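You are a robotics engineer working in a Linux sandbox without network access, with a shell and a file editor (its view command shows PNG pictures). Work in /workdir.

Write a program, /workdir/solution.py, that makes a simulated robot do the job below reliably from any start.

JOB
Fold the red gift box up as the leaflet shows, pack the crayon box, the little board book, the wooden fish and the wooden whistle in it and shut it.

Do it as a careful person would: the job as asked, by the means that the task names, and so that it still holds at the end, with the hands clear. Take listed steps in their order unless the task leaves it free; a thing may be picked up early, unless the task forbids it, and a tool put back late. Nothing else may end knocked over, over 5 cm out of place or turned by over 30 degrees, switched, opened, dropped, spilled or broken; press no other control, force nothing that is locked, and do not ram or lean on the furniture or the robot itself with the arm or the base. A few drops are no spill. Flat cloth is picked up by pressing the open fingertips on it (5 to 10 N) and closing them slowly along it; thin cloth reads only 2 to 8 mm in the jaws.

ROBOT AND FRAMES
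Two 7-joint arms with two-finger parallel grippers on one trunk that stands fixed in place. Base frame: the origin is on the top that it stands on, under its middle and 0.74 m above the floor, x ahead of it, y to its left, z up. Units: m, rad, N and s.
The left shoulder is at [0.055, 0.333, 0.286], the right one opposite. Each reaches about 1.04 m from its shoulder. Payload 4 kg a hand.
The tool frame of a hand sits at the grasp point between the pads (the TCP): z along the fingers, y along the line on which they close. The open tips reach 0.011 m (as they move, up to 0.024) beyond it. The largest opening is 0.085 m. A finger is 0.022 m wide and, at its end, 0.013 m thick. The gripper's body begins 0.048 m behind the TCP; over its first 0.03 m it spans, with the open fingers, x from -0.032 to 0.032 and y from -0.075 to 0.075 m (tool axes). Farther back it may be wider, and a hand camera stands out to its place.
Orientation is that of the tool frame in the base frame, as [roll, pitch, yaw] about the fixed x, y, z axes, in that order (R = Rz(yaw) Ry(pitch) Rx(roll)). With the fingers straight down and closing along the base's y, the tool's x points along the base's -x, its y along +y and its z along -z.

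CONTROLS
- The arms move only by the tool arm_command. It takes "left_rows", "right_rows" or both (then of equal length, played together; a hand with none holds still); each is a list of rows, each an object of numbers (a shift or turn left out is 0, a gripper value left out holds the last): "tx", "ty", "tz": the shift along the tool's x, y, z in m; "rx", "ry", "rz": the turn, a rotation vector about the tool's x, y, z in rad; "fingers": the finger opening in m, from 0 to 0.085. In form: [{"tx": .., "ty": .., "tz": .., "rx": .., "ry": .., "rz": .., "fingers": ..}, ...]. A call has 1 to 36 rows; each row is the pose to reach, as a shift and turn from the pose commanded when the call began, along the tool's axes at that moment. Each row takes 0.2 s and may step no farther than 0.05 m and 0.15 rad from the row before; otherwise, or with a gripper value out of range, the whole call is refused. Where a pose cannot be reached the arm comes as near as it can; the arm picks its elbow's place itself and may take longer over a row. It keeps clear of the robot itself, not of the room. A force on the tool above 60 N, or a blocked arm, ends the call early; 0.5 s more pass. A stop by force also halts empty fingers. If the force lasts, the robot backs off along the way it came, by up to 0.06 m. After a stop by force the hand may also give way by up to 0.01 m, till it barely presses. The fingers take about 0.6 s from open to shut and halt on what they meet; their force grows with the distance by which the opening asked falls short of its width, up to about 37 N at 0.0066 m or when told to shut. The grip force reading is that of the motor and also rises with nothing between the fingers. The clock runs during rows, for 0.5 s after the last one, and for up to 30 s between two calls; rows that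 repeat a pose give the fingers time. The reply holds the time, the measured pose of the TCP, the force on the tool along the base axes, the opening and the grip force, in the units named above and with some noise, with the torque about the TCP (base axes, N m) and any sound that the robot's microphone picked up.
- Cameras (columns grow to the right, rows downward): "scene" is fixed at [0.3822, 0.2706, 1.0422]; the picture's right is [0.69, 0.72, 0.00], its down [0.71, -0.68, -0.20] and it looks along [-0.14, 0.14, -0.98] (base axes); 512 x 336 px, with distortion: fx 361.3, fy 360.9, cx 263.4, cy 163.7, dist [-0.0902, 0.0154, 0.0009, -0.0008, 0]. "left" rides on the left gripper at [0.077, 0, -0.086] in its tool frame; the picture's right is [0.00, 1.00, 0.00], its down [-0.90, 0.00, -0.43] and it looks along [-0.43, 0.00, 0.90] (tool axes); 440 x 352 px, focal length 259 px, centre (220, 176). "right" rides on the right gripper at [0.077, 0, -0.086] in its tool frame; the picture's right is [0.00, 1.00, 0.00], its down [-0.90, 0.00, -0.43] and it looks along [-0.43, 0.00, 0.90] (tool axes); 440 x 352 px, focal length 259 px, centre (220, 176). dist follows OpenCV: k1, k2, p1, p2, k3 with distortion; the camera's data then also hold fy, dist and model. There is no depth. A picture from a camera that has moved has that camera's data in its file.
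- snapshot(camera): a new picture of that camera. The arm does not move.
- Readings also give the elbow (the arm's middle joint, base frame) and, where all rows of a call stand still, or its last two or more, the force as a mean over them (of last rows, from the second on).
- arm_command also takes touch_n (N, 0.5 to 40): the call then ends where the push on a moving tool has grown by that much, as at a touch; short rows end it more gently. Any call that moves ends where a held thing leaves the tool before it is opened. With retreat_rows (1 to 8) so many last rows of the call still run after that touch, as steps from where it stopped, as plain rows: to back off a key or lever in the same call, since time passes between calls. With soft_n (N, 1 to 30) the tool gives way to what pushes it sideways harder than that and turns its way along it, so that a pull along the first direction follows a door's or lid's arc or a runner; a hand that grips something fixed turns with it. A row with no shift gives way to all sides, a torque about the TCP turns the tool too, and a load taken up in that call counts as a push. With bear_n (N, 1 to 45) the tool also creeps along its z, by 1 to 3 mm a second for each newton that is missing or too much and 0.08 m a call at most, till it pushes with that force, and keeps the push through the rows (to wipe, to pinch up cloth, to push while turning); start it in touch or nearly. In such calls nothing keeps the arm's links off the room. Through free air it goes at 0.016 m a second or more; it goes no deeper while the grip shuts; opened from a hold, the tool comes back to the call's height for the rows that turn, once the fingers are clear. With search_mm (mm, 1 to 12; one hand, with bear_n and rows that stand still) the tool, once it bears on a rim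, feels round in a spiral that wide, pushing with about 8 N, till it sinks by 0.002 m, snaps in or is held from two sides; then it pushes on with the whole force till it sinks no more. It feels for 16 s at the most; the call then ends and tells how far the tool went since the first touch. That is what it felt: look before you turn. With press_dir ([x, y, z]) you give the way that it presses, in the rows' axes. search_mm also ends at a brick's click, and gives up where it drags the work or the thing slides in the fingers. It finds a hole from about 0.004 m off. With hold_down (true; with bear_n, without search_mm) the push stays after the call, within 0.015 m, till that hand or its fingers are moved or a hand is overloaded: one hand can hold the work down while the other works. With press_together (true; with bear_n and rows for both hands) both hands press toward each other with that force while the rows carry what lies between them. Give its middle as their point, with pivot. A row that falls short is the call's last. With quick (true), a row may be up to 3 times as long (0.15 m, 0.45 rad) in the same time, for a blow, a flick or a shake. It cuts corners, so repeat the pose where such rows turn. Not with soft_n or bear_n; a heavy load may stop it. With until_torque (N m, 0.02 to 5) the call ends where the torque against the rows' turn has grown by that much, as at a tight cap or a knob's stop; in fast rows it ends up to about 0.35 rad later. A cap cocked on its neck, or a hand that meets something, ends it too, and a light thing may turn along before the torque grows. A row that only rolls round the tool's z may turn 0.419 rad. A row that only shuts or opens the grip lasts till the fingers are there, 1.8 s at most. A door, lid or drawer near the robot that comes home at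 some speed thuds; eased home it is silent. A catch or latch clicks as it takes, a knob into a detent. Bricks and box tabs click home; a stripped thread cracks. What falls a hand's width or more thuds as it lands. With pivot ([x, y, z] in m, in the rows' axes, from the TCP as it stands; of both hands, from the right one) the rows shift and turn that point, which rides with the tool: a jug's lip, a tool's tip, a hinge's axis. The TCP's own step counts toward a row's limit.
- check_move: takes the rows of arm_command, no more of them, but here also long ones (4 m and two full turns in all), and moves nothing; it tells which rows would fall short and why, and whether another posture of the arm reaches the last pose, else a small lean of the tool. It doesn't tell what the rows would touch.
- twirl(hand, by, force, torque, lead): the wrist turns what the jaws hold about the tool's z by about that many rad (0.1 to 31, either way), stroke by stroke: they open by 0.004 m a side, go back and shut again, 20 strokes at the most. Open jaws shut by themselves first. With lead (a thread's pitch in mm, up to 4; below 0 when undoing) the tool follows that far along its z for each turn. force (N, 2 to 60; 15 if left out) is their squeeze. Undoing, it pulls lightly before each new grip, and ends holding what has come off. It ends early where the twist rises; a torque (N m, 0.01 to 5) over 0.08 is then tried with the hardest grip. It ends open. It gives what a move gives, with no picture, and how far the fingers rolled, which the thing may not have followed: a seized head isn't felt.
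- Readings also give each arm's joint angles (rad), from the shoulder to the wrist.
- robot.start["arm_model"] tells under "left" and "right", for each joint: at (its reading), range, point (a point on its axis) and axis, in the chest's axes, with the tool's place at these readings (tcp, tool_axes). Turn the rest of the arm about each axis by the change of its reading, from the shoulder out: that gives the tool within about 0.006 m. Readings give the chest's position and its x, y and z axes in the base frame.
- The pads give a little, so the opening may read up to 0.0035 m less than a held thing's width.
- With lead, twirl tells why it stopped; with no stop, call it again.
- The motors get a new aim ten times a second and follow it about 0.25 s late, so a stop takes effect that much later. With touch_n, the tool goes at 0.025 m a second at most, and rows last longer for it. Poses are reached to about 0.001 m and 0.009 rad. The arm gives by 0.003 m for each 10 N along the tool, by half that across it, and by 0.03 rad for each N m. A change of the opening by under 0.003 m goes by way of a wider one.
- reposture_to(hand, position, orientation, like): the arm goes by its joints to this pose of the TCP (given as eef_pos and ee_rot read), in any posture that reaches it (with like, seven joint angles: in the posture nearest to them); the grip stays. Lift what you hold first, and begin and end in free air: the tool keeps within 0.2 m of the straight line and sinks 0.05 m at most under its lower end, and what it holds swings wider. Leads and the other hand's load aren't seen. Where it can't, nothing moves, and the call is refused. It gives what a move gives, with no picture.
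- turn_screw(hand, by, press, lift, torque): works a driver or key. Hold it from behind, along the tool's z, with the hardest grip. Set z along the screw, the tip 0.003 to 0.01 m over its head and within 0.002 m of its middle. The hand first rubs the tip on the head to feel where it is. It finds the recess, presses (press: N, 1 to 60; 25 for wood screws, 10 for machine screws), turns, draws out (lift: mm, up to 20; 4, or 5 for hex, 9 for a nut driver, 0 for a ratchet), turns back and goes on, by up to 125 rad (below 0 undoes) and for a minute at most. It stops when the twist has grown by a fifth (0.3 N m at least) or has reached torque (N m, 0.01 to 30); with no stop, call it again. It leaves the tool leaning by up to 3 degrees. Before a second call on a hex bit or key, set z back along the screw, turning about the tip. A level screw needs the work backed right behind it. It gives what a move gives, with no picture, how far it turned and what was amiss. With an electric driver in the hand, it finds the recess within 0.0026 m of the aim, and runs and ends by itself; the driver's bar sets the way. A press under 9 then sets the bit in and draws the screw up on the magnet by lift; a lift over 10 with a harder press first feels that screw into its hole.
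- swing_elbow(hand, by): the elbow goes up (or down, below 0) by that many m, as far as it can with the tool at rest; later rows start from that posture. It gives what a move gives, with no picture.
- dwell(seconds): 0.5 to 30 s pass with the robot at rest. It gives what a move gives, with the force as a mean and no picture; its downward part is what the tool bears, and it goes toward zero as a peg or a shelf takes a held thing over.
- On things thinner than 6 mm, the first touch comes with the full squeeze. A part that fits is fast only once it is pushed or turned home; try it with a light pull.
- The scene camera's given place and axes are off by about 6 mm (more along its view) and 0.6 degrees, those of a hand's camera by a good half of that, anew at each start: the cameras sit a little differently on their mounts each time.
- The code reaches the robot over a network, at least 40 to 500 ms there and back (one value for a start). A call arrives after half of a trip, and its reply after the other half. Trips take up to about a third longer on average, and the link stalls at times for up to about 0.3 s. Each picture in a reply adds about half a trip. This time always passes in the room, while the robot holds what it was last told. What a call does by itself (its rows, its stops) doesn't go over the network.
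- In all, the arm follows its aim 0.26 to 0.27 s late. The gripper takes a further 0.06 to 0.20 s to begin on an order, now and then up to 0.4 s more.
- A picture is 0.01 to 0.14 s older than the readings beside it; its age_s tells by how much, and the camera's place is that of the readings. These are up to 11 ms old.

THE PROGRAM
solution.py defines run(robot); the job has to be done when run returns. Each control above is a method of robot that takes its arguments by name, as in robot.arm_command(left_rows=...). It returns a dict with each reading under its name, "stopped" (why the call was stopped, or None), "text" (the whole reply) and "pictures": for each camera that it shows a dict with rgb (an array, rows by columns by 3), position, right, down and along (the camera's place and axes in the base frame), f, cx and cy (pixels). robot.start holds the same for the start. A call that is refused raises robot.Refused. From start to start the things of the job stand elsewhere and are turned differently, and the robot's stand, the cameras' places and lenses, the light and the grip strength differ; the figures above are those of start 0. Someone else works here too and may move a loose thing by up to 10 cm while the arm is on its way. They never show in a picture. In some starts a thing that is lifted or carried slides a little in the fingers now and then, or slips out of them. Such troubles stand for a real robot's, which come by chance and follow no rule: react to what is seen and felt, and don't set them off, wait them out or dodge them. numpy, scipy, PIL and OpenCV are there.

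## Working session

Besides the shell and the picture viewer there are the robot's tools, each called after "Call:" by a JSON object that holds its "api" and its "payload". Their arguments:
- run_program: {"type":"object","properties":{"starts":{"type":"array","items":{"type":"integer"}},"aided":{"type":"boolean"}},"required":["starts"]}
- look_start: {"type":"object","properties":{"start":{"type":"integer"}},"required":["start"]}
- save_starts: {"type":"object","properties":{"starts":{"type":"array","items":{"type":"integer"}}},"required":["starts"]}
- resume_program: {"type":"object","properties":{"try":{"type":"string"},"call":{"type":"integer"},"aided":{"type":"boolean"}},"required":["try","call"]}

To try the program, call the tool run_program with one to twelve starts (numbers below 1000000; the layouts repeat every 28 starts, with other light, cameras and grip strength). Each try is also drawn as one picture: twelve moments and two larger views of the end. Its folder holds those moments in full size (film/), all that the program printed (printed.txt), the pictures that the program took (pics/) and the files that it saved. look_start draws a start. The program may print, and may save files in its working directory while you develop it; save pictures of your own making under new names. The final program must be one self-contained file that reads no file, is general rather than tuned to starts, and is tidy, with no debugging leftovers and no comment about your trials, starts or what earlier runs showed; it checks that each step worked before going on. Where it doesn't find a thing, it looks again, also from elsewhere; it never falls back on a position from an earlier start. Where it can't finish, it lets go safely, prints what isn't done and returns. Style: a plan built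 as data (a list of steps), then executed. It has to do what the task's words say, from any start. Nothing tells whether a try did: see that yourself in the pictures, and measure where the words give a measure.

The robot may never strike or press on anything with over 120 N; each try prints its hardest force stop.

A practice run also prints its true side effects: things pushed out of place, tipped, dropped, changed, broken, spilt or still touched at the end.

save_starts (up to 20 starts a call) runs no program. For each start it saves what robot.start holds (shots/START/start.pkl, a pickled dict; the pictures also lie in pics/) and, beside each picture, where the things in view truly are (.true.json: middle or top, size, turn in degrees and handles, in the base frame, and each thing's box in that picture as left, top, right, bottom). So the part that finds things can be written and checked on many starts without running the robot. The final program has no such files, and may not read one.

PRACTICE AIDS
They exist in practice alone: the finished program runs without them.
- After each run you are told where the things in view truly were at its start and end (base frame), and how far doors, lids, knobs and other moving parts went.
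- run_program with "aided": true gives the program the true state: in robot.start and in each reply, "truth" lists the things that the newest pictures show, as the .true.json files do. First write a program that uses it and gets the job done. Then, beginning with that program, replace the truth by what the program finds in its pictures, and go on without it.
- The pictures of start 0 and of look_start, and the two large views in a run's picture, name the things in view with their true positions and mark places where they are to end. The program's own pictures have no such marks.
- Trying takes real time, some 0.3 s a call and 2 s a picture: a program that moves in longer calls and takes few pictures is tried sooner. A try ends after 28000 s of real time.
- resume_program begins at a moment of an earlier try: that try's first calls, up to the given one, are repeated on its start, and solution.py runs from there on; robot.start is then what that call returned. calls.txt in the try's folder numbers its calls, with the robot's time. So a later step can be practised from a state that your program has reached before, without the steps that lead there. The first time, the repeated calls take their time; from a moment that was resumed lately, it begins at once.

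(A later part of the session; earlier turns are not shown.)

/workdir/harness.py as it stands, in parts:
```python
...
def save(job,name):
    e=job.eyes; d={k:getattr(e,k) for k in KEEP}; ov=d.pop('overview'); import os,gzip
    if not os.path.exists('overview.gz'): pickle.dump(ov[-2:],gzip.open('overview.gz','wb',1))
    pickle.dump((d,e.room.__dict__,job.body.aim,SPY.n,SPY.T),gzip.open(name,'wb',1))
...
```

Call:
{"api": "run_program", "payload": {"starts": [82,81,51,65], "aided": true}}

```text
start 82: the program ran to its end; ended at 2879 s after 1001 calls; force stops 0; side effects: none; picture: runs/081_start82/film.png
truly, at the start (base frame, m): red gift box middle [0.162, 0.135, 0.002], turned 28.0 degrees; crayon box middle [0.026, -0.121, 0.009], turned 143.0 degrees; red gift box inside top [0.16, 0.139, 0.003], turned 28.0 degrees; little board book middle [0.229, -0.079, 0.009], turned 5.0 degrees; wooden fish middle [0.287, -0.307, 0.009], turned -19.0 degrees; wooden whistle middle [0.323, -0.016, 0.009], turned -135.0 degrees; gift box leaflet middle [0.492, 0.083, 0.133], turned -90.0 degrees; red gift box right front ear middle [0.309, 0.115, 0.002], turned to -0.0 degrees (shut 90.0, open 0.0); red gift box right inner wall middle [0.333, 0.225, 0.002], turned to 0.0 degrees (shut 90.0, open 0.0); red gift box right wall top middle [0.304, 0.21, 0.002], turned to 0.0 degrees (shut 90.0, open 0.0); red gift box right outer wall middle [0.275, 0.195, 0.002], turned to -0.0 degrees (shut 90.0, open 0.0); red gift box front wall middle [0.203, 0.057, 0.002], turned to 0.0 degrees (shut 90.0, open 0.0); red gift box right back ear middle [0.228, 0.269, 0.002], turned to 0.0 degrees (shut 90.0, open 0.0)
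truly, at the end (base frame, m): wooden fish middle [0.555, 0.553, 0.009], turned -53.0 degrees; red gift box right wall top middle [0.174, -0.206, 0.061], turned to 83.3 degrees (shut 90.0, open 0.0); red gift box lid middle [0.236, -0.133, 0.058], turned to 91.0 degrees (shut 90.0, open 0.0); red gift box right lid wing middle [0.18, -0.199, 0.036], turned to 92.1 degrees (shut 90.0, open 0.0); red gift box right inner wall middle [0.177, -0.203, 0.032], turned to 96.0 degrees (shut 90.0, open 0.0); red gift box right outer wall middle [0.172, -0.208, 0.031], turned to 89.6 degrees (shut 90.0, open 0.0); red gift box front wall middle [0.19, -0.095, 0.031], turned to 89.1 degrees (shut 90.0, open 0.0); red gift box tuck flap middle [0.193, -0.097, 0.03], turned to 88.6 degrees (shut 90.0, open 0.0); red gift box left wall top middle [0.297, -0.06, 0.061], turned to 81.2 degrees (shut 90.0, open 0.0); red gift box back wall middle [0.28, -0.171, 0.031], turned to 91.3 degrees (shut 90.0, open 0.0); red gift box left lid wing middle [0.291, -0.068, 0.037], turned to 94.4 degrees (shut 90.0, open 0.0); gift box leaflet middle [0.492, 0.083, 0.133], turned -90.0 degrees; red gift box left inner wall middle [0.295, -0.063, 0.033], turned to 98.1 degrees (shut 90.0, open 0.0); red gift box left outer wall middle [0.299, -0.058, 0.031], turned to 89.6 degrees (shut 90.0, open 0.0)
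truly, parts that move: red gift box right front ear turns from 90 (shut) to 0 (open) degrees: -0 at the start, -24 to 150.9 on the way, 89.5 at the end; red gift box right inner wall turns from 90 (shut) to 0 (open) degrees: 0 at the start, 0 to 107.8 on the way, 96 at the end; red gift box right wall top turns from 90 (shut) to 0 (open) degrees: 0 at the start, -0.6 to 93.5 on the way, 83.3 at the end; red gift box right outer wall turns from 90 (shut) to 0 (open) degrees: -0 at the start, -0.2 to 90.4 on the way, 89.6 at the end; red gift box front wall turns from 90 (shut) to 0 (open) degrees: 0 at the start, 0 to 144.9 on the way, 89.1 at the end; red gift box right back ear turns from 90 (shut) to 0 (open) degrees: 0 at the start, -27.9 to 151.3 on the way, 89.5 at the end; red gift box back wall turns from 90 (shut) to 0 (open) degrees: -0 at the start, -0.1 to 148.1 on the way, 91.3 at the end; red gift box right lid wing turns from 90 (shut) to 0 (open) degrees: 0 at the start, -0.2 to 155.7 on the way, 92.1 at the end
Could not raise the front wall: the fingers met something on their way down
Could not raise the back wall: the wooden whistle is not between the fingers
Could not raise the back wall: the crayon box is not where it can be taken up
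Could not pack the crayon box: the crayon box met something on its way into the box
Could not pack the crayon box: the crayon box met something on its way into the box
Could not pack the crayon box: the crayon box met something on its way into the box
Could not pack the wooden fish: the left hand was stopped: stopped in row 6 (left hand): the held thing left the tool; the commanded pose is now the measured one

start 81: the program ran to its end; ended at 1271 s after 477 calls; force stops 0; side effects: none; picture: runs/081_start81/film.png
truly, at the start (base frame, m): red gift box middle [0.257, -0.177, 0.002], turned 74.0 degrees; crayon box middle [0.049, 0.139, 0.009], turned 146.0 degrees; red gift box inside top [0.253, -0.176, 0.003], turned 74.0 degrees; little board book middle [0.229, 0.32, 0.009], turned -158.0 degrees; wooden fish middle [0.233, 0.184, 0.009], turned 62.0 degrees; wooden whistle middle [0.319, 0.193, 0.009], turned 38.0 degrees; red gift box right front ear middle [0.374, -0.085, 0.002], turned to -0.0 degrees (shut 90.0, open 0.0); red gift box right outer wall middle [0.293, -0.054, 0.002], turned to -0.0 degrees (shut 90.0, open 0.0); red gift box right wall top middle [0.302, -0.022, 0.002], turned to 0.0 degrees (shut 90.0, open 0.0); red gift box right inner wall middle [0.311, 0.009, 0.002], turned to 0.0 degrees (shut 90.0, open 0.0); red gift box front wall middle [0.342, -0.201, 0.002], turned to 0.0 degrees (shut 90.0, open 0.0); red gift box right back ear middle [0.207, -0.036, 0.002], turned to 0.0 degrees (shut 90.0, open 0.0); red gift box back wall middle [0.172, -0.152, 0.002], turned to -0.0 degrees (shut 90.0, open 0.0); red gift box right lid wing middle [0.118, -0.023, 0.002], turned to 0.0 degrees (shut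 90.0, open 0.0); red gift box left front ear middle [0.307, -0.317, 0.002], turned to -0.0 degrees (shut 90.0, open 0.0); red gift box left outer wall middle [0.222, -0.3, 0.002], turned to -0.0 degrees (shut 90.0, open 0.0)
truly, at the end (base frame, m): red gift box middle [0.265, -0.112, 0.002], turned 179.0 degrees; crayon box middle [0.299, 0.053, 0.009], turned -159.0 degrees; red gift box inside top [0.265, -0.116, 0.003], turned 179.0 degrees; little board book middle [0.229, 0.32, 0.009], turned -158.0 degrees; wooden fish middle [0.233, 0.184, 0.009], turned 62.0 degrees; wooden whistle middle [0.319, 0.193, 0.009], turned 38.0 degrees; red gift box left lid wing middle [0.372, -0.179, 0.119], turned to 0.3 degrees (shut 90.0, open 0.0); red gift box tuck flap middle [0.263, -0.18, 0.201], turned to 0.7 degrees (shut 90.0, open 0.0); red gift box lid middle [0.264, -0.176, 0.118], turned to 0.3 degrees (shut 90.0, open 0.0); red gift box left wall top middle [0.36, -0.114, 0.061], turned to 82.2 degrees (shut 90.0, open 0.0); red gift box left outer wall middle [0.364, -0.114, 0.031], turned to 89.6 degrees (shut 90.0, open 0.0); red gift box left inner wall middle [0.357, -0.114, 0.032], turned to 97.0 degrees (shut 90.0, open 0.0); red gift box back wall middle [0.264, -0.172, 0.031], turned to 87.1 degrees (shut 90.0, open 0.0); red gift box right lid wing middle [0.155, -0.173, 0.119], turned to 1.3 degrees (shut 90.0, open 0.0); red gift box front wall middle [0.267, -0.053, 0.031], turned to 90.1 degrees (shut 90.0, open 0.0); red gift box right wall top middle [0.17, -0.109, 0.061], turned to 84.9 degrees (shut 90.0, open 0.0)
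truly, parts that move: red gift box right front ear turns from 90 (shut) to 0 (open) degrees: -0 at the start, -18.9 to 149.7 on the way, 89.5 at the end; red gift box right outer wall turns from 90 (shut) to 0 (open) degrees: -0 at the start, -2.2 to 90.4 on the way, 89.5 at the end; red gift box right wall top turns from 90 (shut) to 0 (open) degrees: 0 at the start, -0.5 to 94.4 on the way, 84.9 at the end; red gift box right inner wall turns from 90 (shut) to 0 (open) degrees: 0 at the start, 0 to 107.9 on the way, 94.4 at the end; red gift box front wall turns from 90 (shut) to 0 (open) degrees: 0 at the start, 0 to 143 on the way, 90.1 at the end; red gift box right back ear turns from 90 (shut) to 0 (open) degrees: 0 at the start, -27.8 to 149.8 on the way, 89.5 at the end; red gift box back wall turns from 90 (shut) to 0 (open) degrees: -0 at the start, -0 to 148 on the way, 87.1 at the end; red gift box right lid wing turns from 90 (shut) to 0 (open) degrees: 0 at the start, 0 to 2 on the way, 1.3 at the end
Could not pack the crayon box: the right hand was stopped: stopped in row 22 (right hand): the held thing left the tool; the commanded pose is now the measured one
Could not pack the crayon box: the crayon box met something on its way into the box
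Could not pack the crayon box: the crayon box is not between the fingers
Could not pack the crayon box: the crayon box met something on its way into the box
FAILED at 7 pack the crayon box

start 51: the program ran to its end; ended at 1237 s after 454 calls; force stops 0; side effects: none; picture: runs/081_start51/film.png
truly, at the start (base frame, m): red gift box middle [0.286, 0.222, 0.002], turned 100.0 degrees; crayon box middle [0.378, 0.628, 0.009], turned 19.0 degrees; red gift box inside top [0.282, 0.221, 0.003], turned 100.0 degrees; little board book middle [0.277, 0.546, 0.009], turned -148.0 degrees; wooden fish middle [0.058, 0.743, 0.009], turned 42.0 degrees; wooden whistle middle [0.244, 0.702, 0.009], turned -1.0 degrees; red gift box left inner wall middle [0.32, 0.032, 0.002], turned to 0.0 degrees (shut 90.0, open 0.0); red gift box left wall top middle [0.314, 0.063, 0.002], turned to 0.0 degrees (shut 90.0, open 0.0); red gift box left front ear middle [0.393, 0.118, 0.002], turned to -0.0 degrees (shut 90.0, open 0.0); red gift box left outer wall middle [0.309, 0.096, 0.002], turned to -0.0 degrees (shut 90.0, open 0.0); red gift box left back ear middle [0.222, 0.087, 0.002], turned to 0.0 degrees (shut 90.0, open 0.0); red gift box right front ear middle [0.35, 0.356, 0.002], turned to -0.0 degrees (shut 90.0, open 0.0); red gift box right inner wall middle [0.251, 0.412, 0.002], turned to 0.0 degrees (shut 90.0, open 0.0); red gift box front wall middle [0.373, 0.237, 0.002], turned to 0.0 degrees (shut 90.0, open 0.0); red gift box right wall top middle [0.257, 0.38, 0.002], turned to 0.0 degrees (shut 90.0, open 0.0); red gift box right outer wall middle [0.263, 0.348, 0.002], turned to -0.0 degrees (shut 90.0, open 0.0)
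truly, at the end (base frame, m): red gift box middle [0.335, 0.1, 0.002], turned 149.0 degrees; crayon box middle [0.38, 0.634, 0.009], turned 21.0 degrees; red gift box inside top [0.332, 0.097, 0.003], turned 149.0 degrees; little board book middle [0.277, 0.546, 0.009], turned -148.0 degrees; wooden fish middle [0.058, 0.743, 0.009], turned 42.0 degrees; wooden whistle middle [0.244, 0.702, 0.009], turned -1.0 degrees; red gift box left lid wing middle [0.394, -0.013, 0.119], turned to 0.2 degrees (shut 90.0, open 0.0); red gift box tuck flap middle [0.297, 0.038, 0.201], turned to 0.7 degrees (shut 90.0, open 0.0); red gift box lid middle [0.3, 0.043, 0.118], turned to -0.0 degrees (shut 90.0, open 0.0); red gift box left wall top middle [0.416, 0.051, 0.061], turned to 81.6 degrees (shut 90.0, open 0.0); small candle middle [0.285, -0.405, 0.036], turned 90.0 degrees; red gift box left outer wall middle [0.419, 0.05, 0.031], turned to 89.6 degrees (shut 90.0, open 0.0); red gift box left inner wall middle [0.413, 0.053, 0.033], turned to 97.7 degrees (shut 90.0, open 0.0); small candle middle [0.285, -0.455, 0.036], turned 90.0 degrees; cross bar middle [0.37, -0.475, 0.005], turned 87.0 degrees; red gift box front wall middle [0.365, 0.151, 0.031], turned to 90.0 degrees (shut 90.0, open 0.0)
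truly, parts that move: red gift box left inner wall turns from 90 (shut) to 0 (open) degrees: 0 at the start, 0 to 108.6 on the way, 97.7 at the end; red gift box left wall top turns from 90 (shut) to 0 (open) degrees: 0 at the start, 0 to 92.1 on the way, 81.6 at the end; red gift box left front ear turns from 90 (shut) to 0 (open) degrees: -0 at the start, -21.6 to 149.2 on the way, 89.5 at the end; red gift box left outer wall turns from 90 (shut) to 0 (open) degrees: -0 at the start, -0 to 90.4 on the way, 89.6 at the end; red gift box left back ear turns from 90 (shut) to 0 (open) degrees: 0 at the start, -38.1 to 150.4 on the way, 89.5 at the end; red gift box right front ear turns from 90 (shut) to 0 (open) degrees: -0 at the start, -21.6 to 152 on the way, 89.5 at the end; red gift box right inner wall turns from 90 (shut) to 0 (open) degrees: 0 at the start, 0 to 109.6 on the way, 97.7 at the end; red gift box front wall turns from 90 (shut) to 0 (open) degrees: 0 at the start, 0 to 144 on the way, 90 at the end
Could not pack the crayon box: the crayon box met something on its way into the box
Could not pack the crayon box: the crayon box met something on its way into the box
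Could not pack the crayon box: the crayon box met something on its way into the box
Could not pack the crayon box: the crayon box met something on its way into the box
FAILED at 7 pack the crayon box

start 65: the program ran to its end; ended at 1549 s after 490 calls; force stops 0; side effects: none; picture: runs/081_start65/film.png
truly, at the start (base frame, m): red gift box middle [0.314, 0.353, 0.002], turned 67.0 degrees; crayon box middle [0.062, 0.622, 0.009], turned -19.0 degrees; red gift box inside top [0.31, 0.355, 0.003], turned 67.0 degrees; little board book middle [0.035, 0.748, 0.009], turned -110.0 degrees; wooden fish middle [0.147, 0.723, 0.009], turned -108.0 degrees; wooden whistle middle [0.288, 0.622, 0.009], turned 50.0 degrees; red gift box left front ear middle [0.347, 0.208, 0.002], turned to -0.0 degrees (shut 90.0, open 0.0); red gift box left inner wall middle [0.238, 0.176, 0.002], turned to 0.0 degrees (shut 90.0, open 0.0); red gift box left wall top middle [0.251, 0.206, 0.002], turned to 0.0 degrees (shut 90.0, open 0.0); red gift box left outer wall middle [0.264, 0.236, 0.002], turned to -0.0 degrees (shut 90.0, open 0.0); red gift box front wall middle [0.395, 0.319, 0.002], turned to 0.0 degrees (shut 90.0, open 0.0); red gift box right lid wing middle [0.194, 0.523, 0.002], turned to 0.0 degrees (shut 90.0, open 0.0); red gift box left back ear middle [0.186, 0.276, 0.002], turned to 0.0 degrees (shut 90.0, open 0.0); red gift box tuck flap middle [0.076, 0.455, 0.002], turned to -0.0 degrees (shut 90.0, open 0.0); small candle middle [0.285, -0.305, 0.036], turned 90.0 degrees; pillar middle [0.225, -0.315, 0.083], turned 90.0 degrees
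truly, at the end (base frame, m): red gift box middle [0.345, 0.085, 0.002], turned 145.0 degrees; crayon box middle [-0.034, 0.701, 0.009], turned -21.0 degrees; red gift box inside top [0.343, 0.081, 0.003], turned 145.0 degrees; little board book middle [0.035, 0.748, 0.009], turned -110.0 degrees; wooden fish middle [0.147, 0.723, 0.009], turned -108.0 degrees; wooden whistle middle [0.288, 0.622, 0.009], turned 50.0 degrees; red gift box left lid wing middle [0.398, -0.031, 0.119], turned to 0.2 degrees (shut 90.0, open 0.0); red gift box tuck flap middle [0.306, 0.028, 0.201], turned to 0.7 degrees (shut 90.0, open 0.0); red gift box right lid wing middle [0.219, 0.093, 0.119], turned to 1.1 degrees (shut 90.0, open 0.0); red gift box right wall top middle [0.267, 0.139, 0.061], turned to 82.1 degrees (shut 90.0, open 0.0); small candle middle [0.285, -0.305, 0.036], turned 90.0 degrees; red gift box right outer wall middle [0.264, 0.14, 0.031], turned to 89.6 degrees (shut 90.0, open 0.0); red gift box right inner wall middle [0.27, 0.136, 0.032], turned to 97.1 degrees (shut 90.0, open 0.0); pillar middle [0.225, -0.315, 0.083], turned 90.0 degrees; red gift box lid middle [0.308, 0.031, 0.118], turned to 0.0 degrees (shut 90.0, open 0.0); red gift box front wall middle [0.379, 0.133, 0.031], turned to 89.9 degrees (shut 90.0, open 0.0)
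truly, parts that move: red gift box left front ear turns from 90 (shut) to 0 (open) degrees: -0 at the start, -18.7 to 151.8 on the way, 89.5 at the end; red gift box left inner wall turns from 90 (shut) to 0 (open) degrees: 0 at the start, 0 to 108.6 on the way, 97.7 at the end; red gift box left wall top turns from 90 (shut) to 0 (open) degrees: 0 at the start, 0 to 93.4 on the way, 81.5 at the end; red gift box left outer wall turns from 90 (shut) to 0 (open) degrees: -0 at the start, -0 to 90.4 on the way, 89.6 at the end; red gift box front wall turns from 90 (shut) to 0 (open) degrees: 0 at the start, 0 to 142.9 on the way, 89.9 at the end; red gift box right lid wing turns from 90 (shut) to 0 (open) degrees: 0 at the start, 0 to 1.9 on the way, 1.1 at the end; red gift box left back ear turns from 90 (shut) to 0 (open) degrees: 0 at the start, -27.8 to 148.2 on the way, 89.5 at the end; red gift box tuck flap turns from 90 (shut) to 0 (open) degrees: -0 at the start, -0 to 3.7 on the way, 0.7 at the end
Could not pack the crayon box: the crayon box met something on its way into the box
Could not pack the crayon box: the crayon box met something on its way into the box
Could not pack the crayon box: the crayon box met something on its way into the box
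Could not pack the crayon box: the crayon box met something on its way into the box
FAILED at 7 pack the crayon box
```

```bash
cd /workdir; grep -v "fit q" runs/081_start51/log.txt | sed -n '/STEP 7/,$p' | cut -c1-170 | head -24; n=$(grep -m1 "MET SOME" runs/081_start51/log.txt | sed 's/\].*//;s/\[//'); for i in $(seq $((n-10)) $((n+1))); do grep "^\[$i\]" runs/081_start51/trace.txt; done; diff parts/7_strokes.py parts_079/7_strokes.py; diff parts/9a_job.py parts_079/9a_job.py
```

```text
[297] STEP 7 pack the crayon box
[299]   spot_toy crayon box [ 0.3783  0.6304 18.    ] err -1.0 -2.2 yaw -1 scores [0.77 0.8 ] 
[299]   destination 0.01 right 6 -> [  0.3354   0.099  149.6535] (6s)
[301]   check_box q=0.93 d=[-1.   1.3] 0.9 err(u,v,yaw) 0.6 -0.2 -0.3 
[304]   nip right 0.0029 
[313]   look [  0.333   0.101 149.139] err(u,v,yaw) 0.8 -0.3 0.1 |  | T  
[313]   bring_box [  0.3335   0.1007 149.1395] left cost 0.01 lying 0.00 (8s)
[316]   spot_toy crayon box [ 0.3753  0.6274 21.    ] err 2.7 -0.4 yaw 2 scores [0.73 0.72] 
[319]   holds True 0.0463 
[325]   check_box q=0.94 d=[-1.8  1.5] 0.1 err(u,v,yaw) 0.8 -0.3 0.1 
[325]   slot_shifts [[-0.0, -0.0, -6.0]]
[326]   holds True 0.0463 
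[327]   holds True 0.0463 
[328]   put_down MET SOMETHING 
[328]   holds True 0.0463 
[330]   holds True 0.0463 
[333] PRINT Could not pack the crayon box: the crayon box met something on its way into the box
[339]   look [  0.334   0.101 149.082] err(u,v,yaw) 0.6 -0.7 0.1 |  | T  
[351]   toy_in_box crayon box None score 0.00 true [ 0.2347 -0.4761  0.009 ] (12s)
[353]   spot_toy crayon box [ 0.3771  0.6309 21.    ] err 0.2 -2.1 yaw 1 scores [0.74 0.8 ] 
[353]   bring_box [  0.3338   0.1009 149.082 ] left cost 0.01 lying 0.00 
[356]   spot_toy crayon box [ 0.3761  0.6289 21.    ] err 1.8 -0.6 yaw 1 scores [0.74 0.73] 
[359]   holds True 0.0464 
[363]   check_box q=0.97 d=[-1.8  1.1] 0.1 err(u,v,yaw) 0.6 -0.7 0.1 
[318] l 232 -473 16 o70.2 F(0 0 -1) Fo(0 1 -1)   0.8 -0.3 0.1
[319] l 233 -472 11 o46.3 F(-1 0 1) Fo(0 0 1)   0.8 -0.3 0.1
[320] l 219 -497 111 o46.3 F(0 0 0) Fo(0 0 0)   0.8 -0.3 0.1
[321] r -280 207 318 o34.0 F(0 0 0) Fo(0 1 0)   0.8 -0.3 0.1
[323] l -54 6 102 o46.3 F(-1 0 1) Fo(0 -1 1)   0.8 -0.3 0.1
[324] l -52 5 104 o46.3 F(0 0 0) Fo(0 0 -1)   0.8 -0.3 0.1
[326] l -51 8 114 o46.3 F(0 0 0) Fo(0 0 0)   0.8 -0.3 0.1
[327] l -51 7 23 o46.3 F(1 0 0) Fo(0 0 0)   0.8 -0.3 0.1 STOP
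[328] l -49 6 113 o46.3 F(0 1 0) Fo(-1 0 -1)   0.8 -0.3 0.1
[329] l 218 -492 106 o46.3 F(0 1 -2) Fo(0 -1 -1)   0.8 -0.3 0.1
263c263
<     """The ways from above the box to where a toy is let go: there the opening fingers just clear the packed toys."""
---
>     """The ways from above the box to a toy just over its floor, where the knuckles still clear the walls."""
267,268c267,268
<         pose = Place(slot.u - middle[0], slot.v - middle[1], yaw - grasp.turn).pose(grasp_way(grasp)[1])
<         ways.append([raised(pose, 0.094), raised(pose, THICK + 0.008 + 0.011 * sin(slot.lean))])
---
>         pose = raised(Place(slot.u - middle[0], slot.v - middle[1], yaw - grasp.turn).pose(grasp_way(grasp)[1]), THICK + 0.006)
>         ways.append([raised(pose, 0.085), pose])
282,283c282,283
<     on_top = vec(-0.036 - slot.u, np.clip(slot.v, -0.012, 0.016) - slot.v, TOY_HEIGHT - 0.007)
<     return [shifts[best]] * int(room[best] > 0.001) + [on_top] if packed else [-0.006 * Z]
---
>     on_top = vec(-0.036 - slot.u, np.clip(slot.v, -0.012, 0.006) - slot.v, TOY_HEIGHT)
>     return [shifts[best]] * int(room[best] > 0.001) + [on_top] * bool(packed)
138,148d137
<     def explore(self):
<         """Look at those parts of the table near the box that no picture has shown."""
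<         spots = self.room.unseen[norm(self.room.unseen - self.place.p) < 0.6]
<         while len(spots):
<             spot = spots[np.argmin(norm(spots - self.place.p))]
<             spots = spots[norm(spots - spot) > 0.2]
<             with suppress(Blocked):
<                 self.overview.append(self.photograph_at(spot, TABLE_VIEWS))
<         self.ours.append(self.place.point(card_points(self.angles)))
<         self.map_others()
< 
305d293
<             eyes.explore()
472c460
<         touch = self.body.feel(hand, pose)
---
>         touch = self.body.feel(hand, raised(pose, -0.002))
483c471
<         self.put_down(hand, name, [way[0], raised(way[1], -0.002)])
---
>         self.put_down(hand, name, way)
490c478
<             if self.put_down(hand, name, box.way([shifted(way[0], shift * (1, 1, 0) + 0.01 * Z), shifted(way[1], shift)]), 0.0035):
---
>             if self.put_down(hand, name, box.way([shifted(pose, shift) for pose in way]), 0.007):
```

```bash
cd /workdir && grep -v "fit q" runs/081_start82/log.txt | cut -c1-175 | grep -vE "check_box|nip |wait |holds True" | head -150
```

```text
[0] STEP 0 find the things
[23]   spot_toy crayon box [  0.0176  -0.1255 141.    ] err -3.7 -8.7 yaw -2 scores [0.36 0.37] 
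[23]   spot_toy board book [ 0.2256 -0.0795  6.    ] err 3.4 0.1 yaw 1 scores [0.6  0.68] 
[23]   spot_toy wooden fish [  0.2906  -0.3095 -18.    ] err -4.2 1.2 yaw 1 scores [0.71 0.8 ] 
[23]   spot_toy wooden whistle [ 0.3236 -0.0145 45.    ] err -1.5 -0.6 yaw 0 scores [0.63 0.71] 
[37]   survey [ 0.1603  0.1352 27.7349] err(u,v,yaw) -1.4 1.0 -0.3 sides [(-1, 0.637), (179, 0.063), (-91, 0.381)] (17s)
[37] END 0 True cpu 17 pics 14 t 79
[37] STEP 1 raise the front wall
[37]   destination 1.81 right 5 -> [ 0.1603  0.2352 27.7349] 
[52]   look [ 0.125  0.203 29.11 ] err(u,v,yaw) -1.0 0.4 0.1 |  | T  
[52]   destination 1.94 right 3 -> [ 0.1499  0.2528 29.11  ] 
[62]    STOP stopped in row 2 (right hand): the held thing left the tool; the commanded pose is now the measured one
[72]   look [ 0.144  0.243 31.546] err(u,v,yaw) -0.2 0.5 -0.5 |  | T  
[72]   destination 1.84 right 2 -> [ 0.1686  0.2433 31.5464] 
[88]   look [ 0.17   0.241 32.81 ] err(u,v,yaw) -1.0 -0.1 -0.2 |  | T  
[88]   bring_box [ 0.1702  0.2414 32.8097] right cost 1.87 lying 0.01 (10s)
[99] PRINT Could not raise the front wall: the fingers met something on their way down
[103]    STOP stopped in row 3 (left hand): the held thing left the tool; the commanded pose is now the measured one
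[112]   look [ 0.171  0.241 32.679] err(u,v,yaw) 0.0 0.5 -0.3 |  | T  
[112]   destination 2.44 right 3 -> [ 0.1457  0.2914 32.6792] 
[127]   look [ 0.14   0.288 32.101] err(u,v,yaw) -1.0 0.1 0.1 |  | T  
[127]   bring_box [ 0.1401  0.2876 32.1015] right cost 2.29 lying 0.12 
[144]    STOP stopped in row 3 (left hand): the held thing left the tool; the commanded pose is now the measured one
[150]   look [ 0.14   0.287 32.146] err(u,v,yaw) -1.2 0.1 0.1 | rfe=-3 lfe=9 | T rfe=-11 fw=86 lfe=-11 
[150] END 1 True cpu 20 pics 28 t 395
[150] STEP 2 raise the back wall
[150]   destination 100.00  (7s)
[150]   destination 2.41 right 24 -> [  0.3899  -0.2875 162.1457] (5s)
[150]   setting_aside board book 0.03 left [0.4526 0.6455 0.0294] 
[157]   spot_toy board book [ 0.2286 -0.0785  6.    ] err 0.3 -0.6 yaw 1 scores [0.52 0.6 ] 
[157]   setting_aside board book 0.03 left [0.4526 0.6455 0.0294] 
[172]   spot_toy board book [ 0.449   0.6472 30.    ] err 1.3 0.2 yaw -1 scores [0.78 0.84] 
[172]   setting_aside wooden fish 0.37 left [0.5349 0.563  0.0321] 
[177]   spot_toy wooden fish [  0.2936  -0.3095 -18.    ] err -7.1 0.3 yaw 1 scores [0.84 0.76] 
[177]   setting_aside wooden fish 0.28 left [0.5349 0.563  0.0321] 
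[193]   spot_toy wooden fish [  0.5403   0.5577 -30.    ] err -6.7 1.1 yaw 0 scores [0.87 0.84] 
[193]   setting_aside wooden whistle 0.81 left [0.33  0.62  0.034] 
[197]   spot_toy wooden whistle [ 0.3226 -0.0155 45.    ] err -0.1 -0.6 yaw 0 scores [0.77 0.88] 
[197]   setting_aside wooden whistle 0.77 left [0.33  0.62  0.034] 
[200]   holds False 0.0001 
[205]   spot_toy wooden whistle [ 0.2958  0.0271 45.    ] err 0.1 -0.2 yaw 0 scores [0.6 0.7] 
[205] PRINT Could not raise the back wall: the wooden whistle is not between the fingers
[211]   look [ 0.14   0.287 32.131] err(u,v,yaw) -1.4 -0.0 0.1 |  | T  
[211]   destination 100.00  (6s)
[211]   destination 2.42 right 24 -> [  0.3899  -0.2878 162.1312] 
[211]   setting_aside wooden whistle 0.38 left [0.33  0.62  0.034] 
[213]   spot_toy wooden whistle [ 0.2958  0.0271 45.    ] err 0.1 -0.2 yaw 0 scores [0.77 0.87] 
[213]   setting_aside wooden whistle 0.38 left [0.33  0.62  0.034] 
[227]   spot_toy wooden whistle [ 0.3268  0.6204 30.    ] err 1.3 -0.1 yaw 0 scores [0.72 0.78] 
[227]   setting_aside crayon box 101.52 left [0.45   0.5056 0.0308] 
[231]   spot_toy crayon box [  0.0266  -0.122  144.    ] err 1.1 -0.5 yaw 1 scores [0.71 0.75] 
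[231] PRINT Could not raise the back wall: the crayon box is not where it can be taken up
[240]   look [ 0.14   0.288 32.165] err(u,v,yaw) -1.4 0.5 0.2 |  | T  (6s)
[240]   destination 100.00  (5s)
[240]   destination 2.40 right 24 -> [  0.3895  -0.2874 162.1648] 
[240]   setting_aside crayon box 1.08 left [0.45   0.5056 0.0308] 
[247]   spot_toy crayon box [  0.0236  -0.121  144.    ] err -1.9 -1.4 yaw 1 scores [0.74 0.73] 
[247]   setting_aside crayon box 1.16 left [0.45   0.5056 0.0308] 
[263]   spot_toy crayon box [ 0.4528  0.5037 90.    ] err -0.7 0.8 yaw 0 scores [0.82 0.76] 
[268]   look [ 0.14   0.288 32.172] err(u,v,yaw) -1.0 0.3 0.2 |  | T  
[268]   destination 2.40 right 24 -> [  0.39    -0.2873 162.1719] (8s)
[289]   look [  0.388  -0.287 162.045] err(u,v,yaw) 0.4 0.7 0.0 |  | T  
[289]   bring_box [  0.3884  -0.2865 162.0455] right cost 0.71 lying 1.60 (26s)
[308]    STOP stopped in row 3 (left hand): the held thing left the tool; the commanded pose is now the measured one
[317]   look [  0.388  -0.286 162.071] err(u,v,yaw) 0.7 0.8 0.1 |  | T rbe=-13 bw=88 lbe=-13 
[317] END 2 True cpu 78 pics 51 t 895
[317] STEP 3 fold the right ears in
[317]   destination 2.77 left 25 -> [  0.3631  -0.3105 -57.9291] (7s)
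[335]   look [  0.361  -0.309 -57.591] err(u,v,yaw) -0.3 -1.5 0.4 |  | T bw=80 
[335]   bring_box [  0.3606  -0.3086 -57.5909] right cost 2.39 lying 0.30 (10s)
[365]   look [  0.36   -0.309 -57.342] err(u,v,yaw) 0.2 -1.1 -0.3 |  | T rfe=90 fw=87 
[365] END 3 True cpu 14 pics 57 t 1052
[365] STEP 4 fold the left ears in
[365]   destination 0.84 left 20 -> [  0.3102  -0.2588 132.6584] (10s)
[384]   look [  0.309  -0.259 132.768] err(u,v,yaw) 0.1 1.1 -0.2 |  | T  
[384]   bring_box [  0.3091  -0.2586 132.7682] right cost 0.69 lying 0.12 (12s)
[412]   look [  0.309  -0.261 132.832] err(u,v,yaw) 0.7 0.8 -0.2 |  | T fw=87 lfe=90 
[412] END 4 True cpu 17 pics 63 t 1206
[412] STEP 5 roll the right wall over its ears and lock it
[412]   destination 2.01 left 20 -> [  0.309   -0.261  -57.1677] (15s)
[431]   look [  0.306  -0.26  -57.2  ] err(u,v,yaw) -0.5 -0.9 -0.2 |  | T  
[431]   bring_box [  0.306   -0.26   -57.1997] right cost 1.86 lying 0.17 (18s)
[457]    SOUND heard: click, click
[470]   look [  0.305  -0.262 -57.353] err(u,v,yaw) -0.6 -1.0 -0.4 |  | T riw=96 rwt=83 
[470] END 5 True cpu 22 pics 69 t 1374
[470] STEP 6 roll the left wall over its ears and lock it
[470]   destination 1.78 left 5 -> [  0.4048  -0.2621 -27.3527] (16s)
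[491]   look [  0.405  -0.262 -27.077] err(u,v,yaw) -0.6 -0.8 -0.1 |  | T  
[491]   bring_box [  0.4051  -0.2624 -27.0774] left cost 1.78 lying 0.00 (19s)
[518]    SOUND heard: click, click
[530]   look [  0.402  -0.261 -27.214] err(u,v,yaw) -0.4 -0.9 -0.2 |  | T lwt=81 liw=98 
[530] END 6 True cpu 22 pics 75 t 1516
[530] STEP 7 pack the crayon box
[533]   spot_toy crayon box [ 0.453  0.503 90.   ] err 0.0 1.0 yaw 0 scores [0.81 0.74] 
[533]   destination 0.00 right 2 -> [  0.3772  -0.2356 -27.2137] (7s)
[549]   look [  0.378  -0.237 -27.224] err(u,v,yaw) -0.9 -0.5 -0.2 |  | T  
[549]   bring_box [  0.378   -0.237  -27.2243] left cost 0.00 lying 0.00 (9s)
[553]   spot_toy crayon box [ 0.453  0.501 90.   ] err 2.0 1.0 yaw 0 scores [0.75 0.75] 
[565]   slot_shifts [[-0.0, -0.0, -6.0]]
[568]   put_down MET SOMETHING 
[575] PRINT Could not pack the crayon box: the crayon box met something on its way into the box
[584]   look [  0.377  -0.236 -27.376] err(u,v,yaw) -1.0 -0.8 -0.4 |  | T  
[597]   toy_in_box crayon box None score 0.00 true [-0.2669  0.6934  0.009 ] (10s)
[600]   spot_toy crayon box [ 0.4565  0.5037 90.    ] err -0.7 1.5 yaw 0 scores [0.79 0.75] 
[600]   bring_box [  0.3767  -0.2362 -27.3764] left cost 0.00 lying 0.00 
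[603]   spot_toy crayon box [ 0.4555  0.5017 90.    ] err 1.3 0.5 yaw 0 scores [0.78 0.77] 
[613]   slot_shifts [[-0.0, -0.0, -6.0]]
[616]   put_down MET SOMETHING 
[623] PRINT Could not pack the crayon box: the crayon box met something on its way into the box
[632]   look [  0.376  -0.235 -27.987] err(u,v,yaw) -0.7 -0.6 0.0 |  | T  
[644]   toy_in_box crayon box None score 0.00 true [-0.2772  0.6896  0.009 ] (10s)
[646]   spot_toy crayon box [ 0.4567  0.5047 90.    ] err -0.7 0.7 yaw 0 scores [0.8  0.75] 
[646]   bring_box [  0.3761  -0.2352 -27.9871] left cost 0.00 lying 0.00 
[650]   spot_toy crayon box [ 0.4567  0.5027 90.    ] err 1.3 0.7 yaw 0 scores [0.77 0.79] 
[660]   slot_shifts [[-0.0, -0.0, -6.0]]
[663]   put_down MET SOMETHING 
[671] PRINT Could not pack the crayon box: the crayon box met something on its way into the box
[681]   look [  0.374  -0.234 -28.173] err(u,v,yaw) -0.8 -0.6 -0.2 |  | T  
[692]   toy_in_box crayon box None score 0.00 true [-0.2731  0.6883  0.009 ] (11s)
[695]   spot_toy crayon box [ 0.4576  0.5028 90.    ] err -0.8 0.6 yaw 0 scores [0.8  0.75] 
[695]   bring_box [  0.3741  -0.2341 -28.1729] left cost 0.00 lying 0.00 
[698]   spot_toy crayon box [ 0.4576  0.5008 90.    ] err 1.2 0.6 yaw 0 scores [0.78 0.75] 
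[708]   slot_shifts [[-0.0, -0.0, -6.0]]
[717]   look [  0.369  -0.232 -28.663] err(u,v,yaw) -0.8 -0.5 0.3 |  | T  
[721]   toy_in_box crayon box [-0.0524  0.0021 91.6627] score 0.52 true [-0.05    0.0077  0.012 ] 
[721] END 7 True cpu 57 pics 108 t 2052
[721] STEP 8 pack the board book
[725]   spot_toy board book [ 0.4496  0.6471 30.    ] err 0.8 0.6 yaw -1 scores [0.81 0.83] 
[725]   bring_box [  0.369   -0.2321 -28.6627] left cost 0.11 lying 0.00 
[728]   spot_toy board book [ 0.4486  0.6481 30.    ] err 1.2 -0.8 yaw -1 scores [0.7  0.73] 
[736]   slot_shifts [[0.0, 0.0, 0.0], [-41.0, -4.0, 10.0]]
[747]   look [  0.369  -0.232 -28.688] err(u,v,yaw) -0.7 -0.4 0.3 |  | T  
[751]   toy_in_box board book [ 0.0042  0.0194 91.6884] score 0.63 true [0.005  0.0199 0.012 ] 
[751] END 8 True cpu 7 pics 114 t 2133
[751] STEP 9 pack the wooden fish
[754]   spot_toy wooden fish [  0.5395   0.5579 -30.    ] err -5.9 1.3 yaw 0 scores [0.82 0.83] 
[754]   destination 0.01 left 3 -> [  0.3192  -0.207  -48.6884] (7s)
[773]   look [  0.319  -0.208 -48.977] err(u,v,yaw) -0.9 0.0 0.0 |  | T  
[773]   bring_box [  0.3194  -0.2083 -48.9768] left cost 0.01 lying 0.00 (9s)
[776]   spot_toy wooden fish [  0.5405   0.5579 -30.    ] err -6.8 0.8 yaw 0 scores [0.83 0.83] 
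[780]    STOP stopped in row 6 (left hand): the held thing left the tool; the commanded pose is now the measured one
[780]   holds False 0.0001 
[780] PRINT Could not pack the wooden fish: the left hand was stopped: stopped in row 6 (left hand): the held thing left the tool; the commanded pose is now the measured one
[786]   look [  0.32   -0.208 -48.853] err(u,v,yaw) -0.6 0.1 0.1 |  | T  
[792]   toy_in_box wooden fish [ -0.0569  -0.018  156.853 ] score 0.49 true [-0.4209  0.6773  0.009 ] 
[792] END 9 True cpu 15 pics 122 t 2249
[792] STEP 10 pack the wooden whistle
[795]   spot_toy wooden whistle [ 0.3261  0.6209 30.    ] err 1.7 -0.9 yaw 0 scores [0.71 0.78] 
[795]   bring_box [  0.3197  -0.2084 -48.853 ] left cost 0.09 lying 0.00 
[798]   spot_toy wooden whistle [ 0.3261  0.6199 30.    ] err 2.2 0.0 yaw 0 scores [0.78 0.88] 
```

```bash
cd /workdir && for r in runs/066_* runs/079_* runs/081_*; do echo $r $(stat -c %y $r/pics/000_scene.png | cut -c12-19) $(stat -c %y $r/calls.txt | cut -c12-19) $(stat -c %y $r/state_0.pkl 2>/dev/null| cut -c12-19) $(ls $r/pics/*.png | tail -1 | xargs stat -c %y | cut -c12-19); done; ls runs/081_start82/pics/*.png | awk -F/ '{print $NF}' | sort -n | tr '\n' ' ' | cut -c1150-2000; grep -n "TOYS = " -A8 parts/2_card.py; grep -n "def search_toy" -A32 parts/5_sight.py
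```

```text
runs/066_start65 00:00:00 00:00:00 00:00:00
runs/066_start66 00:00:00 00:00:00 00:00:00
runs/066_start67 00:00:00 00:00:00 00:00:00
runs/066_start71 00:00:00 00:00:00 00:00:00
runs/066_start73 00:00:00 00:00:00 00:00:00
runs/066_start75 00:00:00 00:00:00 00:00:00
runs/066_start81 00:00:00 00:00:00 00:00:00
runs/066_start87 00:00:00 00:00:00 00:00:00
runs/079_start49 00:00:00 00:00:00 01:28:35 00:00:00
runs/079_start51 00:00:00 00:00:00 01:28:44 00:00:00
runs/079_start81 00:00:00 00:00:00 01:28:33 00:00:00
runs/079_start82 00:00:00 00:00:00 01:28:26 00:00:00
runs/079_start90 00:00:00 00:00:00 01:28:19 00:00:00
runs/081_start51 00:00:00 00:00:00 02:32:02 00:00:00
runs/081_start65 00:00:00 00:00:00 02:32:13 00:00:00
runs/081_start81 00:00:00 00:00:00 02:32:09 00:00:00
runs/081_start82 00:00:00 00:00:00 02:32:05 00:00:00
g 648_right.png 653_left.png 657_right.png 660_left.png 664_left.png 674_left.png 689_right.png 693_left.png 698_right.png 702_left.png 706_right.png 708_left.png 712_left.png 722_left.png 741_left.png 744_right.png 748_right.png 751_left.png 755_right.png 758_left.png 761_left.png 772_left.png 779_left.png 781_right.png 785_right.png 789_left.png 792_left.png 800_left.png 808_right.png 812_left.png 816_right.png 819_left.png 823_left.png 835_right.png 838_right.png 841_left.png 849_right.png 851_right.png 858_left.png 861_left.png 864_left.png 871_left.png 878_right.png 880_right.png 885_left.png 889_left.png 902_right.png 904_right.png 907_left.png 931_right.png 934_right.png 937_left.png 950_right.png 952_right.png 957_left.png 979_right.png 982_right.png 987_left.png 999_right.png 1002_right.png 1007_left.png 1030_right.png 1032_right.
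86:TOYS = {"crayon box": toy((38, 62), [(-39, 23), (39, 23)]),
87-        "board book": toy((190, 240), [(-27, 27), (27, 27)]),
88-        "wooden fish": toy((13, 35), [(-39, 14), (-24, 6), (-12, 15), (2, 18), (15, 15), (27, 4)]),
89-        "wooden whistle": toy((95, 170), [(-41, 10), (41, 10)])}
90-
91-
92-def toy_points(name, place):
93-    """Points round a toy's top, and its middle."""
94-    return place.point(np.r_[TOYS[name].outline, rim(TOYS[name].outline, 0.008)[0], [0 * Z]] + TOY_HEIGHT * Z)
159:def search_toy(pictures, masks, colours, name, points, handicap, turn_step):
160-    """The place on a grid at which a toy's outline best fills the masks and the masks of its colour; and how well.
161-
162-    The grid lies under the toy. A point of it is filled where the masks cover it both there and at the toy's top.
163-    """
164-    cell, top = points[1, 0, 0] - points[0, 0, 0], points + (TOY_HEIGHT - 0.001) * Z
165-    colour = np.float32(share(pictures, top, colours)[0])
166-    filled = np.float32(np.minimum(share(pictures, top, masks)[0], share(pictures, points + 0.001 * Z, masks)[0]))
167-    best = -np.inf, None
168-    for yaw in range(0, 360, turn_step):
169-        inside = stamp(TOYS[name].outline, yaw, cell, int(0.06 / cell))
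170-        ring = morph(inside, cv2.MORPH_DILATE, max(2, round(0.005 / cell))) & ~inside
171-        kernel = np.float32(inside / inside.sum() - ring / ring.sum())
172-        own, solid = (cv2.filter2D(image, -1, kernel, borderType=cv2.BORDER_CONSTANT) for image in (colour, filled))
173-        score = np.minimum(0.25 * own + 0.75 * solid, 3 * own) - handicap
174-        if score.max() > best[0]:
175-            best = score.max(), Place(*points.reshape(-1, 3)[np.argmax(score), :2], yaw)
176-    return best[::-1]
177-
178-
```

```bash
cd /workdir && grep -v "fit q" runs/081_start81/log.txt | sed -n '/STEP 7/,$p' | cut -c1-170 | grep -v "holds True"; grep -E "^\[(77[6-9]|78[0-2])\]" runs/081_start82/trace.txt;  grep -v "fit q" runs/081_start82/log.txt | sed -n '/STEP 10/,$p' | cut -c1-170 | grep -vE "holds True|check_box|nip"
```

```text
[336] STEP 7 pack the crayon box
[339]   spot_toy crayon box none scores [0.42 0.44] 
[342]   spot_toy crayon box [  0.0497   0.1386 144.    ] err 0.8 0.1 yaw -2 scores [0.74 0.78] 
[342]   drawing 0.16 right lean 40 by [0.046  0.0386 0.    ] 
[354]   spot_toy crayon box [  0.0919   0.1765 147.    ] err -0.9 -2.4 yaw -1 scores [0.76 0.68] 
[354]   bring_box [  0.2622  -0.1121 178.6352] right cost 0.01 lying 0.05 
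[359]   spot_toy crayon box [  0.0909   0.1775 147.    ] err -2.3 -2.1 yaw -1 scores [0.81 0.73] 
[366]   check_box q=0.92 d=[-1.3  0.5] 0.4 err(u,v,yaw) -0.2 0.1 -0.4 
[366]   slot_shifts [[-0.0, -0.0, -6.0]]
[369]   put_down MET SOMETHING 
[370]    STOP stopped in row 22 (right hand): the held thing left the tool; the commanded pose is now the measured one
[370]    SOUND heard: thud
[370]    TRAVELFAIL right [0.117 0.16  0.127] j0 74 from [0.178 0.079 0.131] other [0.298 0.331 0.341] the right hand was stopped: stopped in row 22 (right hand): the hel
[370] PRINT Could not pack the crayon box: the right hand was stopped: stopped in row 22 (right hand): the held thing left the tool; the commanded pose is now the measure
[380]   look [  0.264  -0.112 178.512] err(u,v,yaw) 0.4 -0.4 -0.5 |  | T  
[390]   toy_in_box crayon box None score 0.00 true [ 0.0629 -0.1629  0.009 ] (14s)
[392]   spot_toy crayon box none scores [0.39 0.42] 
[394]   spot_toy crayon box none scores [0.36 0.45] 
[397]   spot_toy crayon box [ 0.2042  0.0526 21.    ] err -0.4 -0.5 yaw -1 scores [0.72 0.68] 
[397]   bring_box [  0.2636  -0.1116 178.5122] right cost 0.00 lying 0.06 
[400]   spot_toy crayon box [ 0.2022  0.0506 21.    ] err 2.2 0.7 yaw -1 scores [0.71 0.73] 
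[407]   check_box q=0.94 d=[-1.7  1.1] 0.3 err(u,v,yaw) 0.4 -0.4 -0.5 
[407]   slot_shifts [[-0.0, -0.0, -6.0]]
[410]   put_down MET SOMETHING 
[415] PRINT Could not pack the crayon box: the crayon box met something on its way into the box
[427]   look [  0.264  -0.112 178.674] err(u,v,yaw) -0.3 0.3 -0.3 |  | T  
[438]   toy_in_box crayon box None score 0.00 true [ 0.0658 -0.1609  0.009 ] (11s)
[440]   spot_toy crayon box [ 0.201   0.0504 21.    ] err -0.1 -0.4 yaw 0 scores [0.58 0.63] 
[440]   bring_box [  0.2643  -0.1123 178.6739] right cost 0.00 lying 0.06 
[444]   spot_toy crayon box [ 0.199   0.0484 21.    ] err 2.4 0.8 yaw 0 scores [0.7 0.7] 
[447]   holds False 0.0003 
[447] PRINT Could not pack the crayon box: the crayon box is not between the fingers
[454]   spot_toy crayon box [ 0.2994  0.0523 21.    ] err -1.1 1.2 yaw 0 scores [0.71 0.79] 
[454]   bring_box [  0.2643  -0.1123 178.6739] right cost 0.00 lying 0.06 
[460]   spot_toy crayon box [ 0.2964  0.0513 21.    ] err 2.1 1.0 yaw 0 scores [0.71 0.72] 
[466]   check_box q=0.90 d=[-1.8  0.2] 0.1 err(u,v,yaw) -0.3 0.3 -0.3 
[466]   slot_shifts [[-0.0, -0.0, -6.0]]
[469]   put_down MET SOMETHING 
[474] PRINT Could not pack the crayon box: the crayon box met something on its way into the box
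[477] END 7 False cpu 56 pics 74 t 1270
[777] l -437 667 46 o60.3 F(-1 -1 0) Fo(0 0 0)   -0.9 0.0 0.0
[778] l -438 669 12 o60.3 F(0 0 0) Fo(1 0 0)   -0.9 0.0 0.0
[779] l -436 669 8 o36.0 F(0 0 -1) Fo(0 0 0)   -0.9 0.0 0.0
[780] l -456 661 107 o0.1 F(0 0 1) Fo(0 0 -1)   -0.9 0.0 0.0 STOP
[781] l -456 661 107 o20.0 F(0 0 0) Fo(0 1 1)   -0.9 0.0 0.0
[782] l -482 654 204 o20.0 F(0 1 0) Fo(0 0 0)   -0.9 0.0 0.0
[792] STEP 10 pack the wooden whistle
[795]   spot_toy wooden whistle [ 0.3261  0.6209 30.    ] err 1.7 -0.9 yaw 0 scores [0.71 0.78] 
[795]   bring_box [  0.3197  -0.2084 -48.853 ] left cost 0.09 lying 0.00 
[798]   spot_toy wooden whistle [ 0.3261  0.6199 30.    ] err 2.2 0.0 yaw 0 scores [0.78 0.88] 
[805]   slot_shifts [[4.0, 0.0, 0.0], [-63.0, 18.0, 10.0]]
[814]   look [  0.319  -0.209 -49.127] err(u,v,yaw) -0.2 0.1 -0.1 |  | T  
[819]   toy_in_box wooden whistle [  0.034   -0.0294 178.1265] score 0.76 true [ 0.0346 -0.0288  0.012 ] 
[819] END 10 True cpu 8 pics 128 t 2326
[819] STEP 11 fold the lid's right wing
[819]   destination 0.73 left 5 -> [  0.369   -0.3088 -79.1265] (13s)
[837]   look [  0.368  -0.308 -79.613] err(u,v,yaw) -0.3 -0.7 -0.6 |  | T  
[837]   bring_box [  0.3682  -0.3079 -79.6132] right cost 0.60 lying 0.18 (15s)
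[857]   wait 8 rlw=156 l=3 
[867]   look [  0.367  -0.307 -79.561] err(u,v,yaw) 0.6 -0.2 -0.6 |  | T rlw=92 
[867] END 11 True cpu 19 pics 134 t 2451
[867] STEP 12 fold the lid's left wing
[867]   destination 0.13 left 15 -> [  0.2669  -0.2316 140.439 ] (10s)
[884]   look [  0.265  -0.231 140.634] err(u,v,yaw) 0.5 0.9 -0.4 |  | T  
[884]   bring_box [  0.265   -0.2314 140.6337] right cost 0.13 lying 0.00 (12s)
[903]   wait 8 llw=159 
[914]   look [  0.264  -0.231 140.275] err(u,v,yaw) -0.0 0.3 0.3 |  | T llw=95 
[914] END 12 True cpu 16 pics 140 t 2593
[914] STEP 13 fold the tuck flap
[914]   destination 0.31 left 19 -> [  0.3638  -0.3063 -49.7245] (20s)
[933]   look [  0.363  -0.308 -49.647] err(u,v,yaw) -0.4 -1.5 -0.6 |  | T  
[933]   bring_box [  0.3626  -0.3077 -49.6467] right cost 0.21 lying 0.10 (23s)
[953]   wait 5 bw=84 tf=113 
[963]   look [  0.362  -0.309 -49.736] err(u,v,yaw) -0.4 -1.8 0.3 |  | T bw=87 tf=65 
[963] END 13 True cpu 27 pics 146 t 2747
[963] STEP 14 shut the lid
[963]   destination 0.68 left 9 -> [   0.2373   -0.1338 -129.7363] (12s)
[980]   look [   0.236   -0.136 -129.756] err(u,v,yaw) 0.3 2.1 0.2 |  | T  
[980]   bring_box [   0.2364   -0.1356 -129.7565] left cost 0.68 lying 0.00 (15s)
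[991]   wait 10 bw=91 l=91 tf=89 
[1001]   look [   0.239   -0.137 -130.153] err(u,v,yaw) 1.2 4.4 -0.2 | t=97 l=79 | T  
[1001] END 14 True cpu 18 pics 151 t 2878
```

```bash
cd /workdir && for k in $(seq 0 14); do echo -n "$k $(stat -c %y runs/081_start82/state_$k.pkl | cut -c12-19) $(stat -c %y runs/081_start51/state_$k.pkl 2>/dev/null| cut -c12-19) $(stat -c %y runs/079_start51/state_$k.pkl 2>/dev/null| cut -c12-19);  "; done; echo; python - <<'EOF'
from PIL import Image
import glob
f=['runs/081_start82/pics/%s.png'%n for n in ('812_left','816_right','819_left','823_left')]
g=sorted(glob.glob('runs/079_start51/pics/4[2-6]*.png')); print(g)
f+=g[1:9]
W=Image.new('RGB',(440*4,352*3))
for k,n in enumerate(f): W.paste(Image.open(n),(440*(k%4),352*(k//4)))
W.save('v/a.png')
EOF
```

```text
0 02:32:05 02:32:02 01:28:44;  1 02:38:49 02:34:08 01:30:28;  2 02:49:39 02:37:21 01:32:26;  3 02:54:05 02:40:35 01:34:44;  4 02:58:10 02:43:53 01:37:58;  5 03:02:22 02:48:19 01:42:34;  6 03:04:50 02:52:07 01:46:59;  7 03:12:34  01:49:16;  8 03:13:52  01:50:23;  9 03:15:42  01:52:52;  10 03:16:53  01:54:20;  11 03:19:47  01:58:24;  12 03:22:44  02:00:38;  13 03:26:15  02:04:10;  14 03:28:51  02:07:01;  
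['runs/079_start51/pics/420_right.png', 'runs/079_start51/pics/432_right.png', 'runs/079_start51/pics/435_right.png', 'runs/079_start51/pics/438_left.png', 'runs/079_start51/pics/445_left.png', 'runs/079_start51/pics/448_left.png', 'runs/079_start51/pics/457_left.png', 'runs/079_start51/pics/464_right.png', 'runs/079_start51/pics/467_right.png']
```

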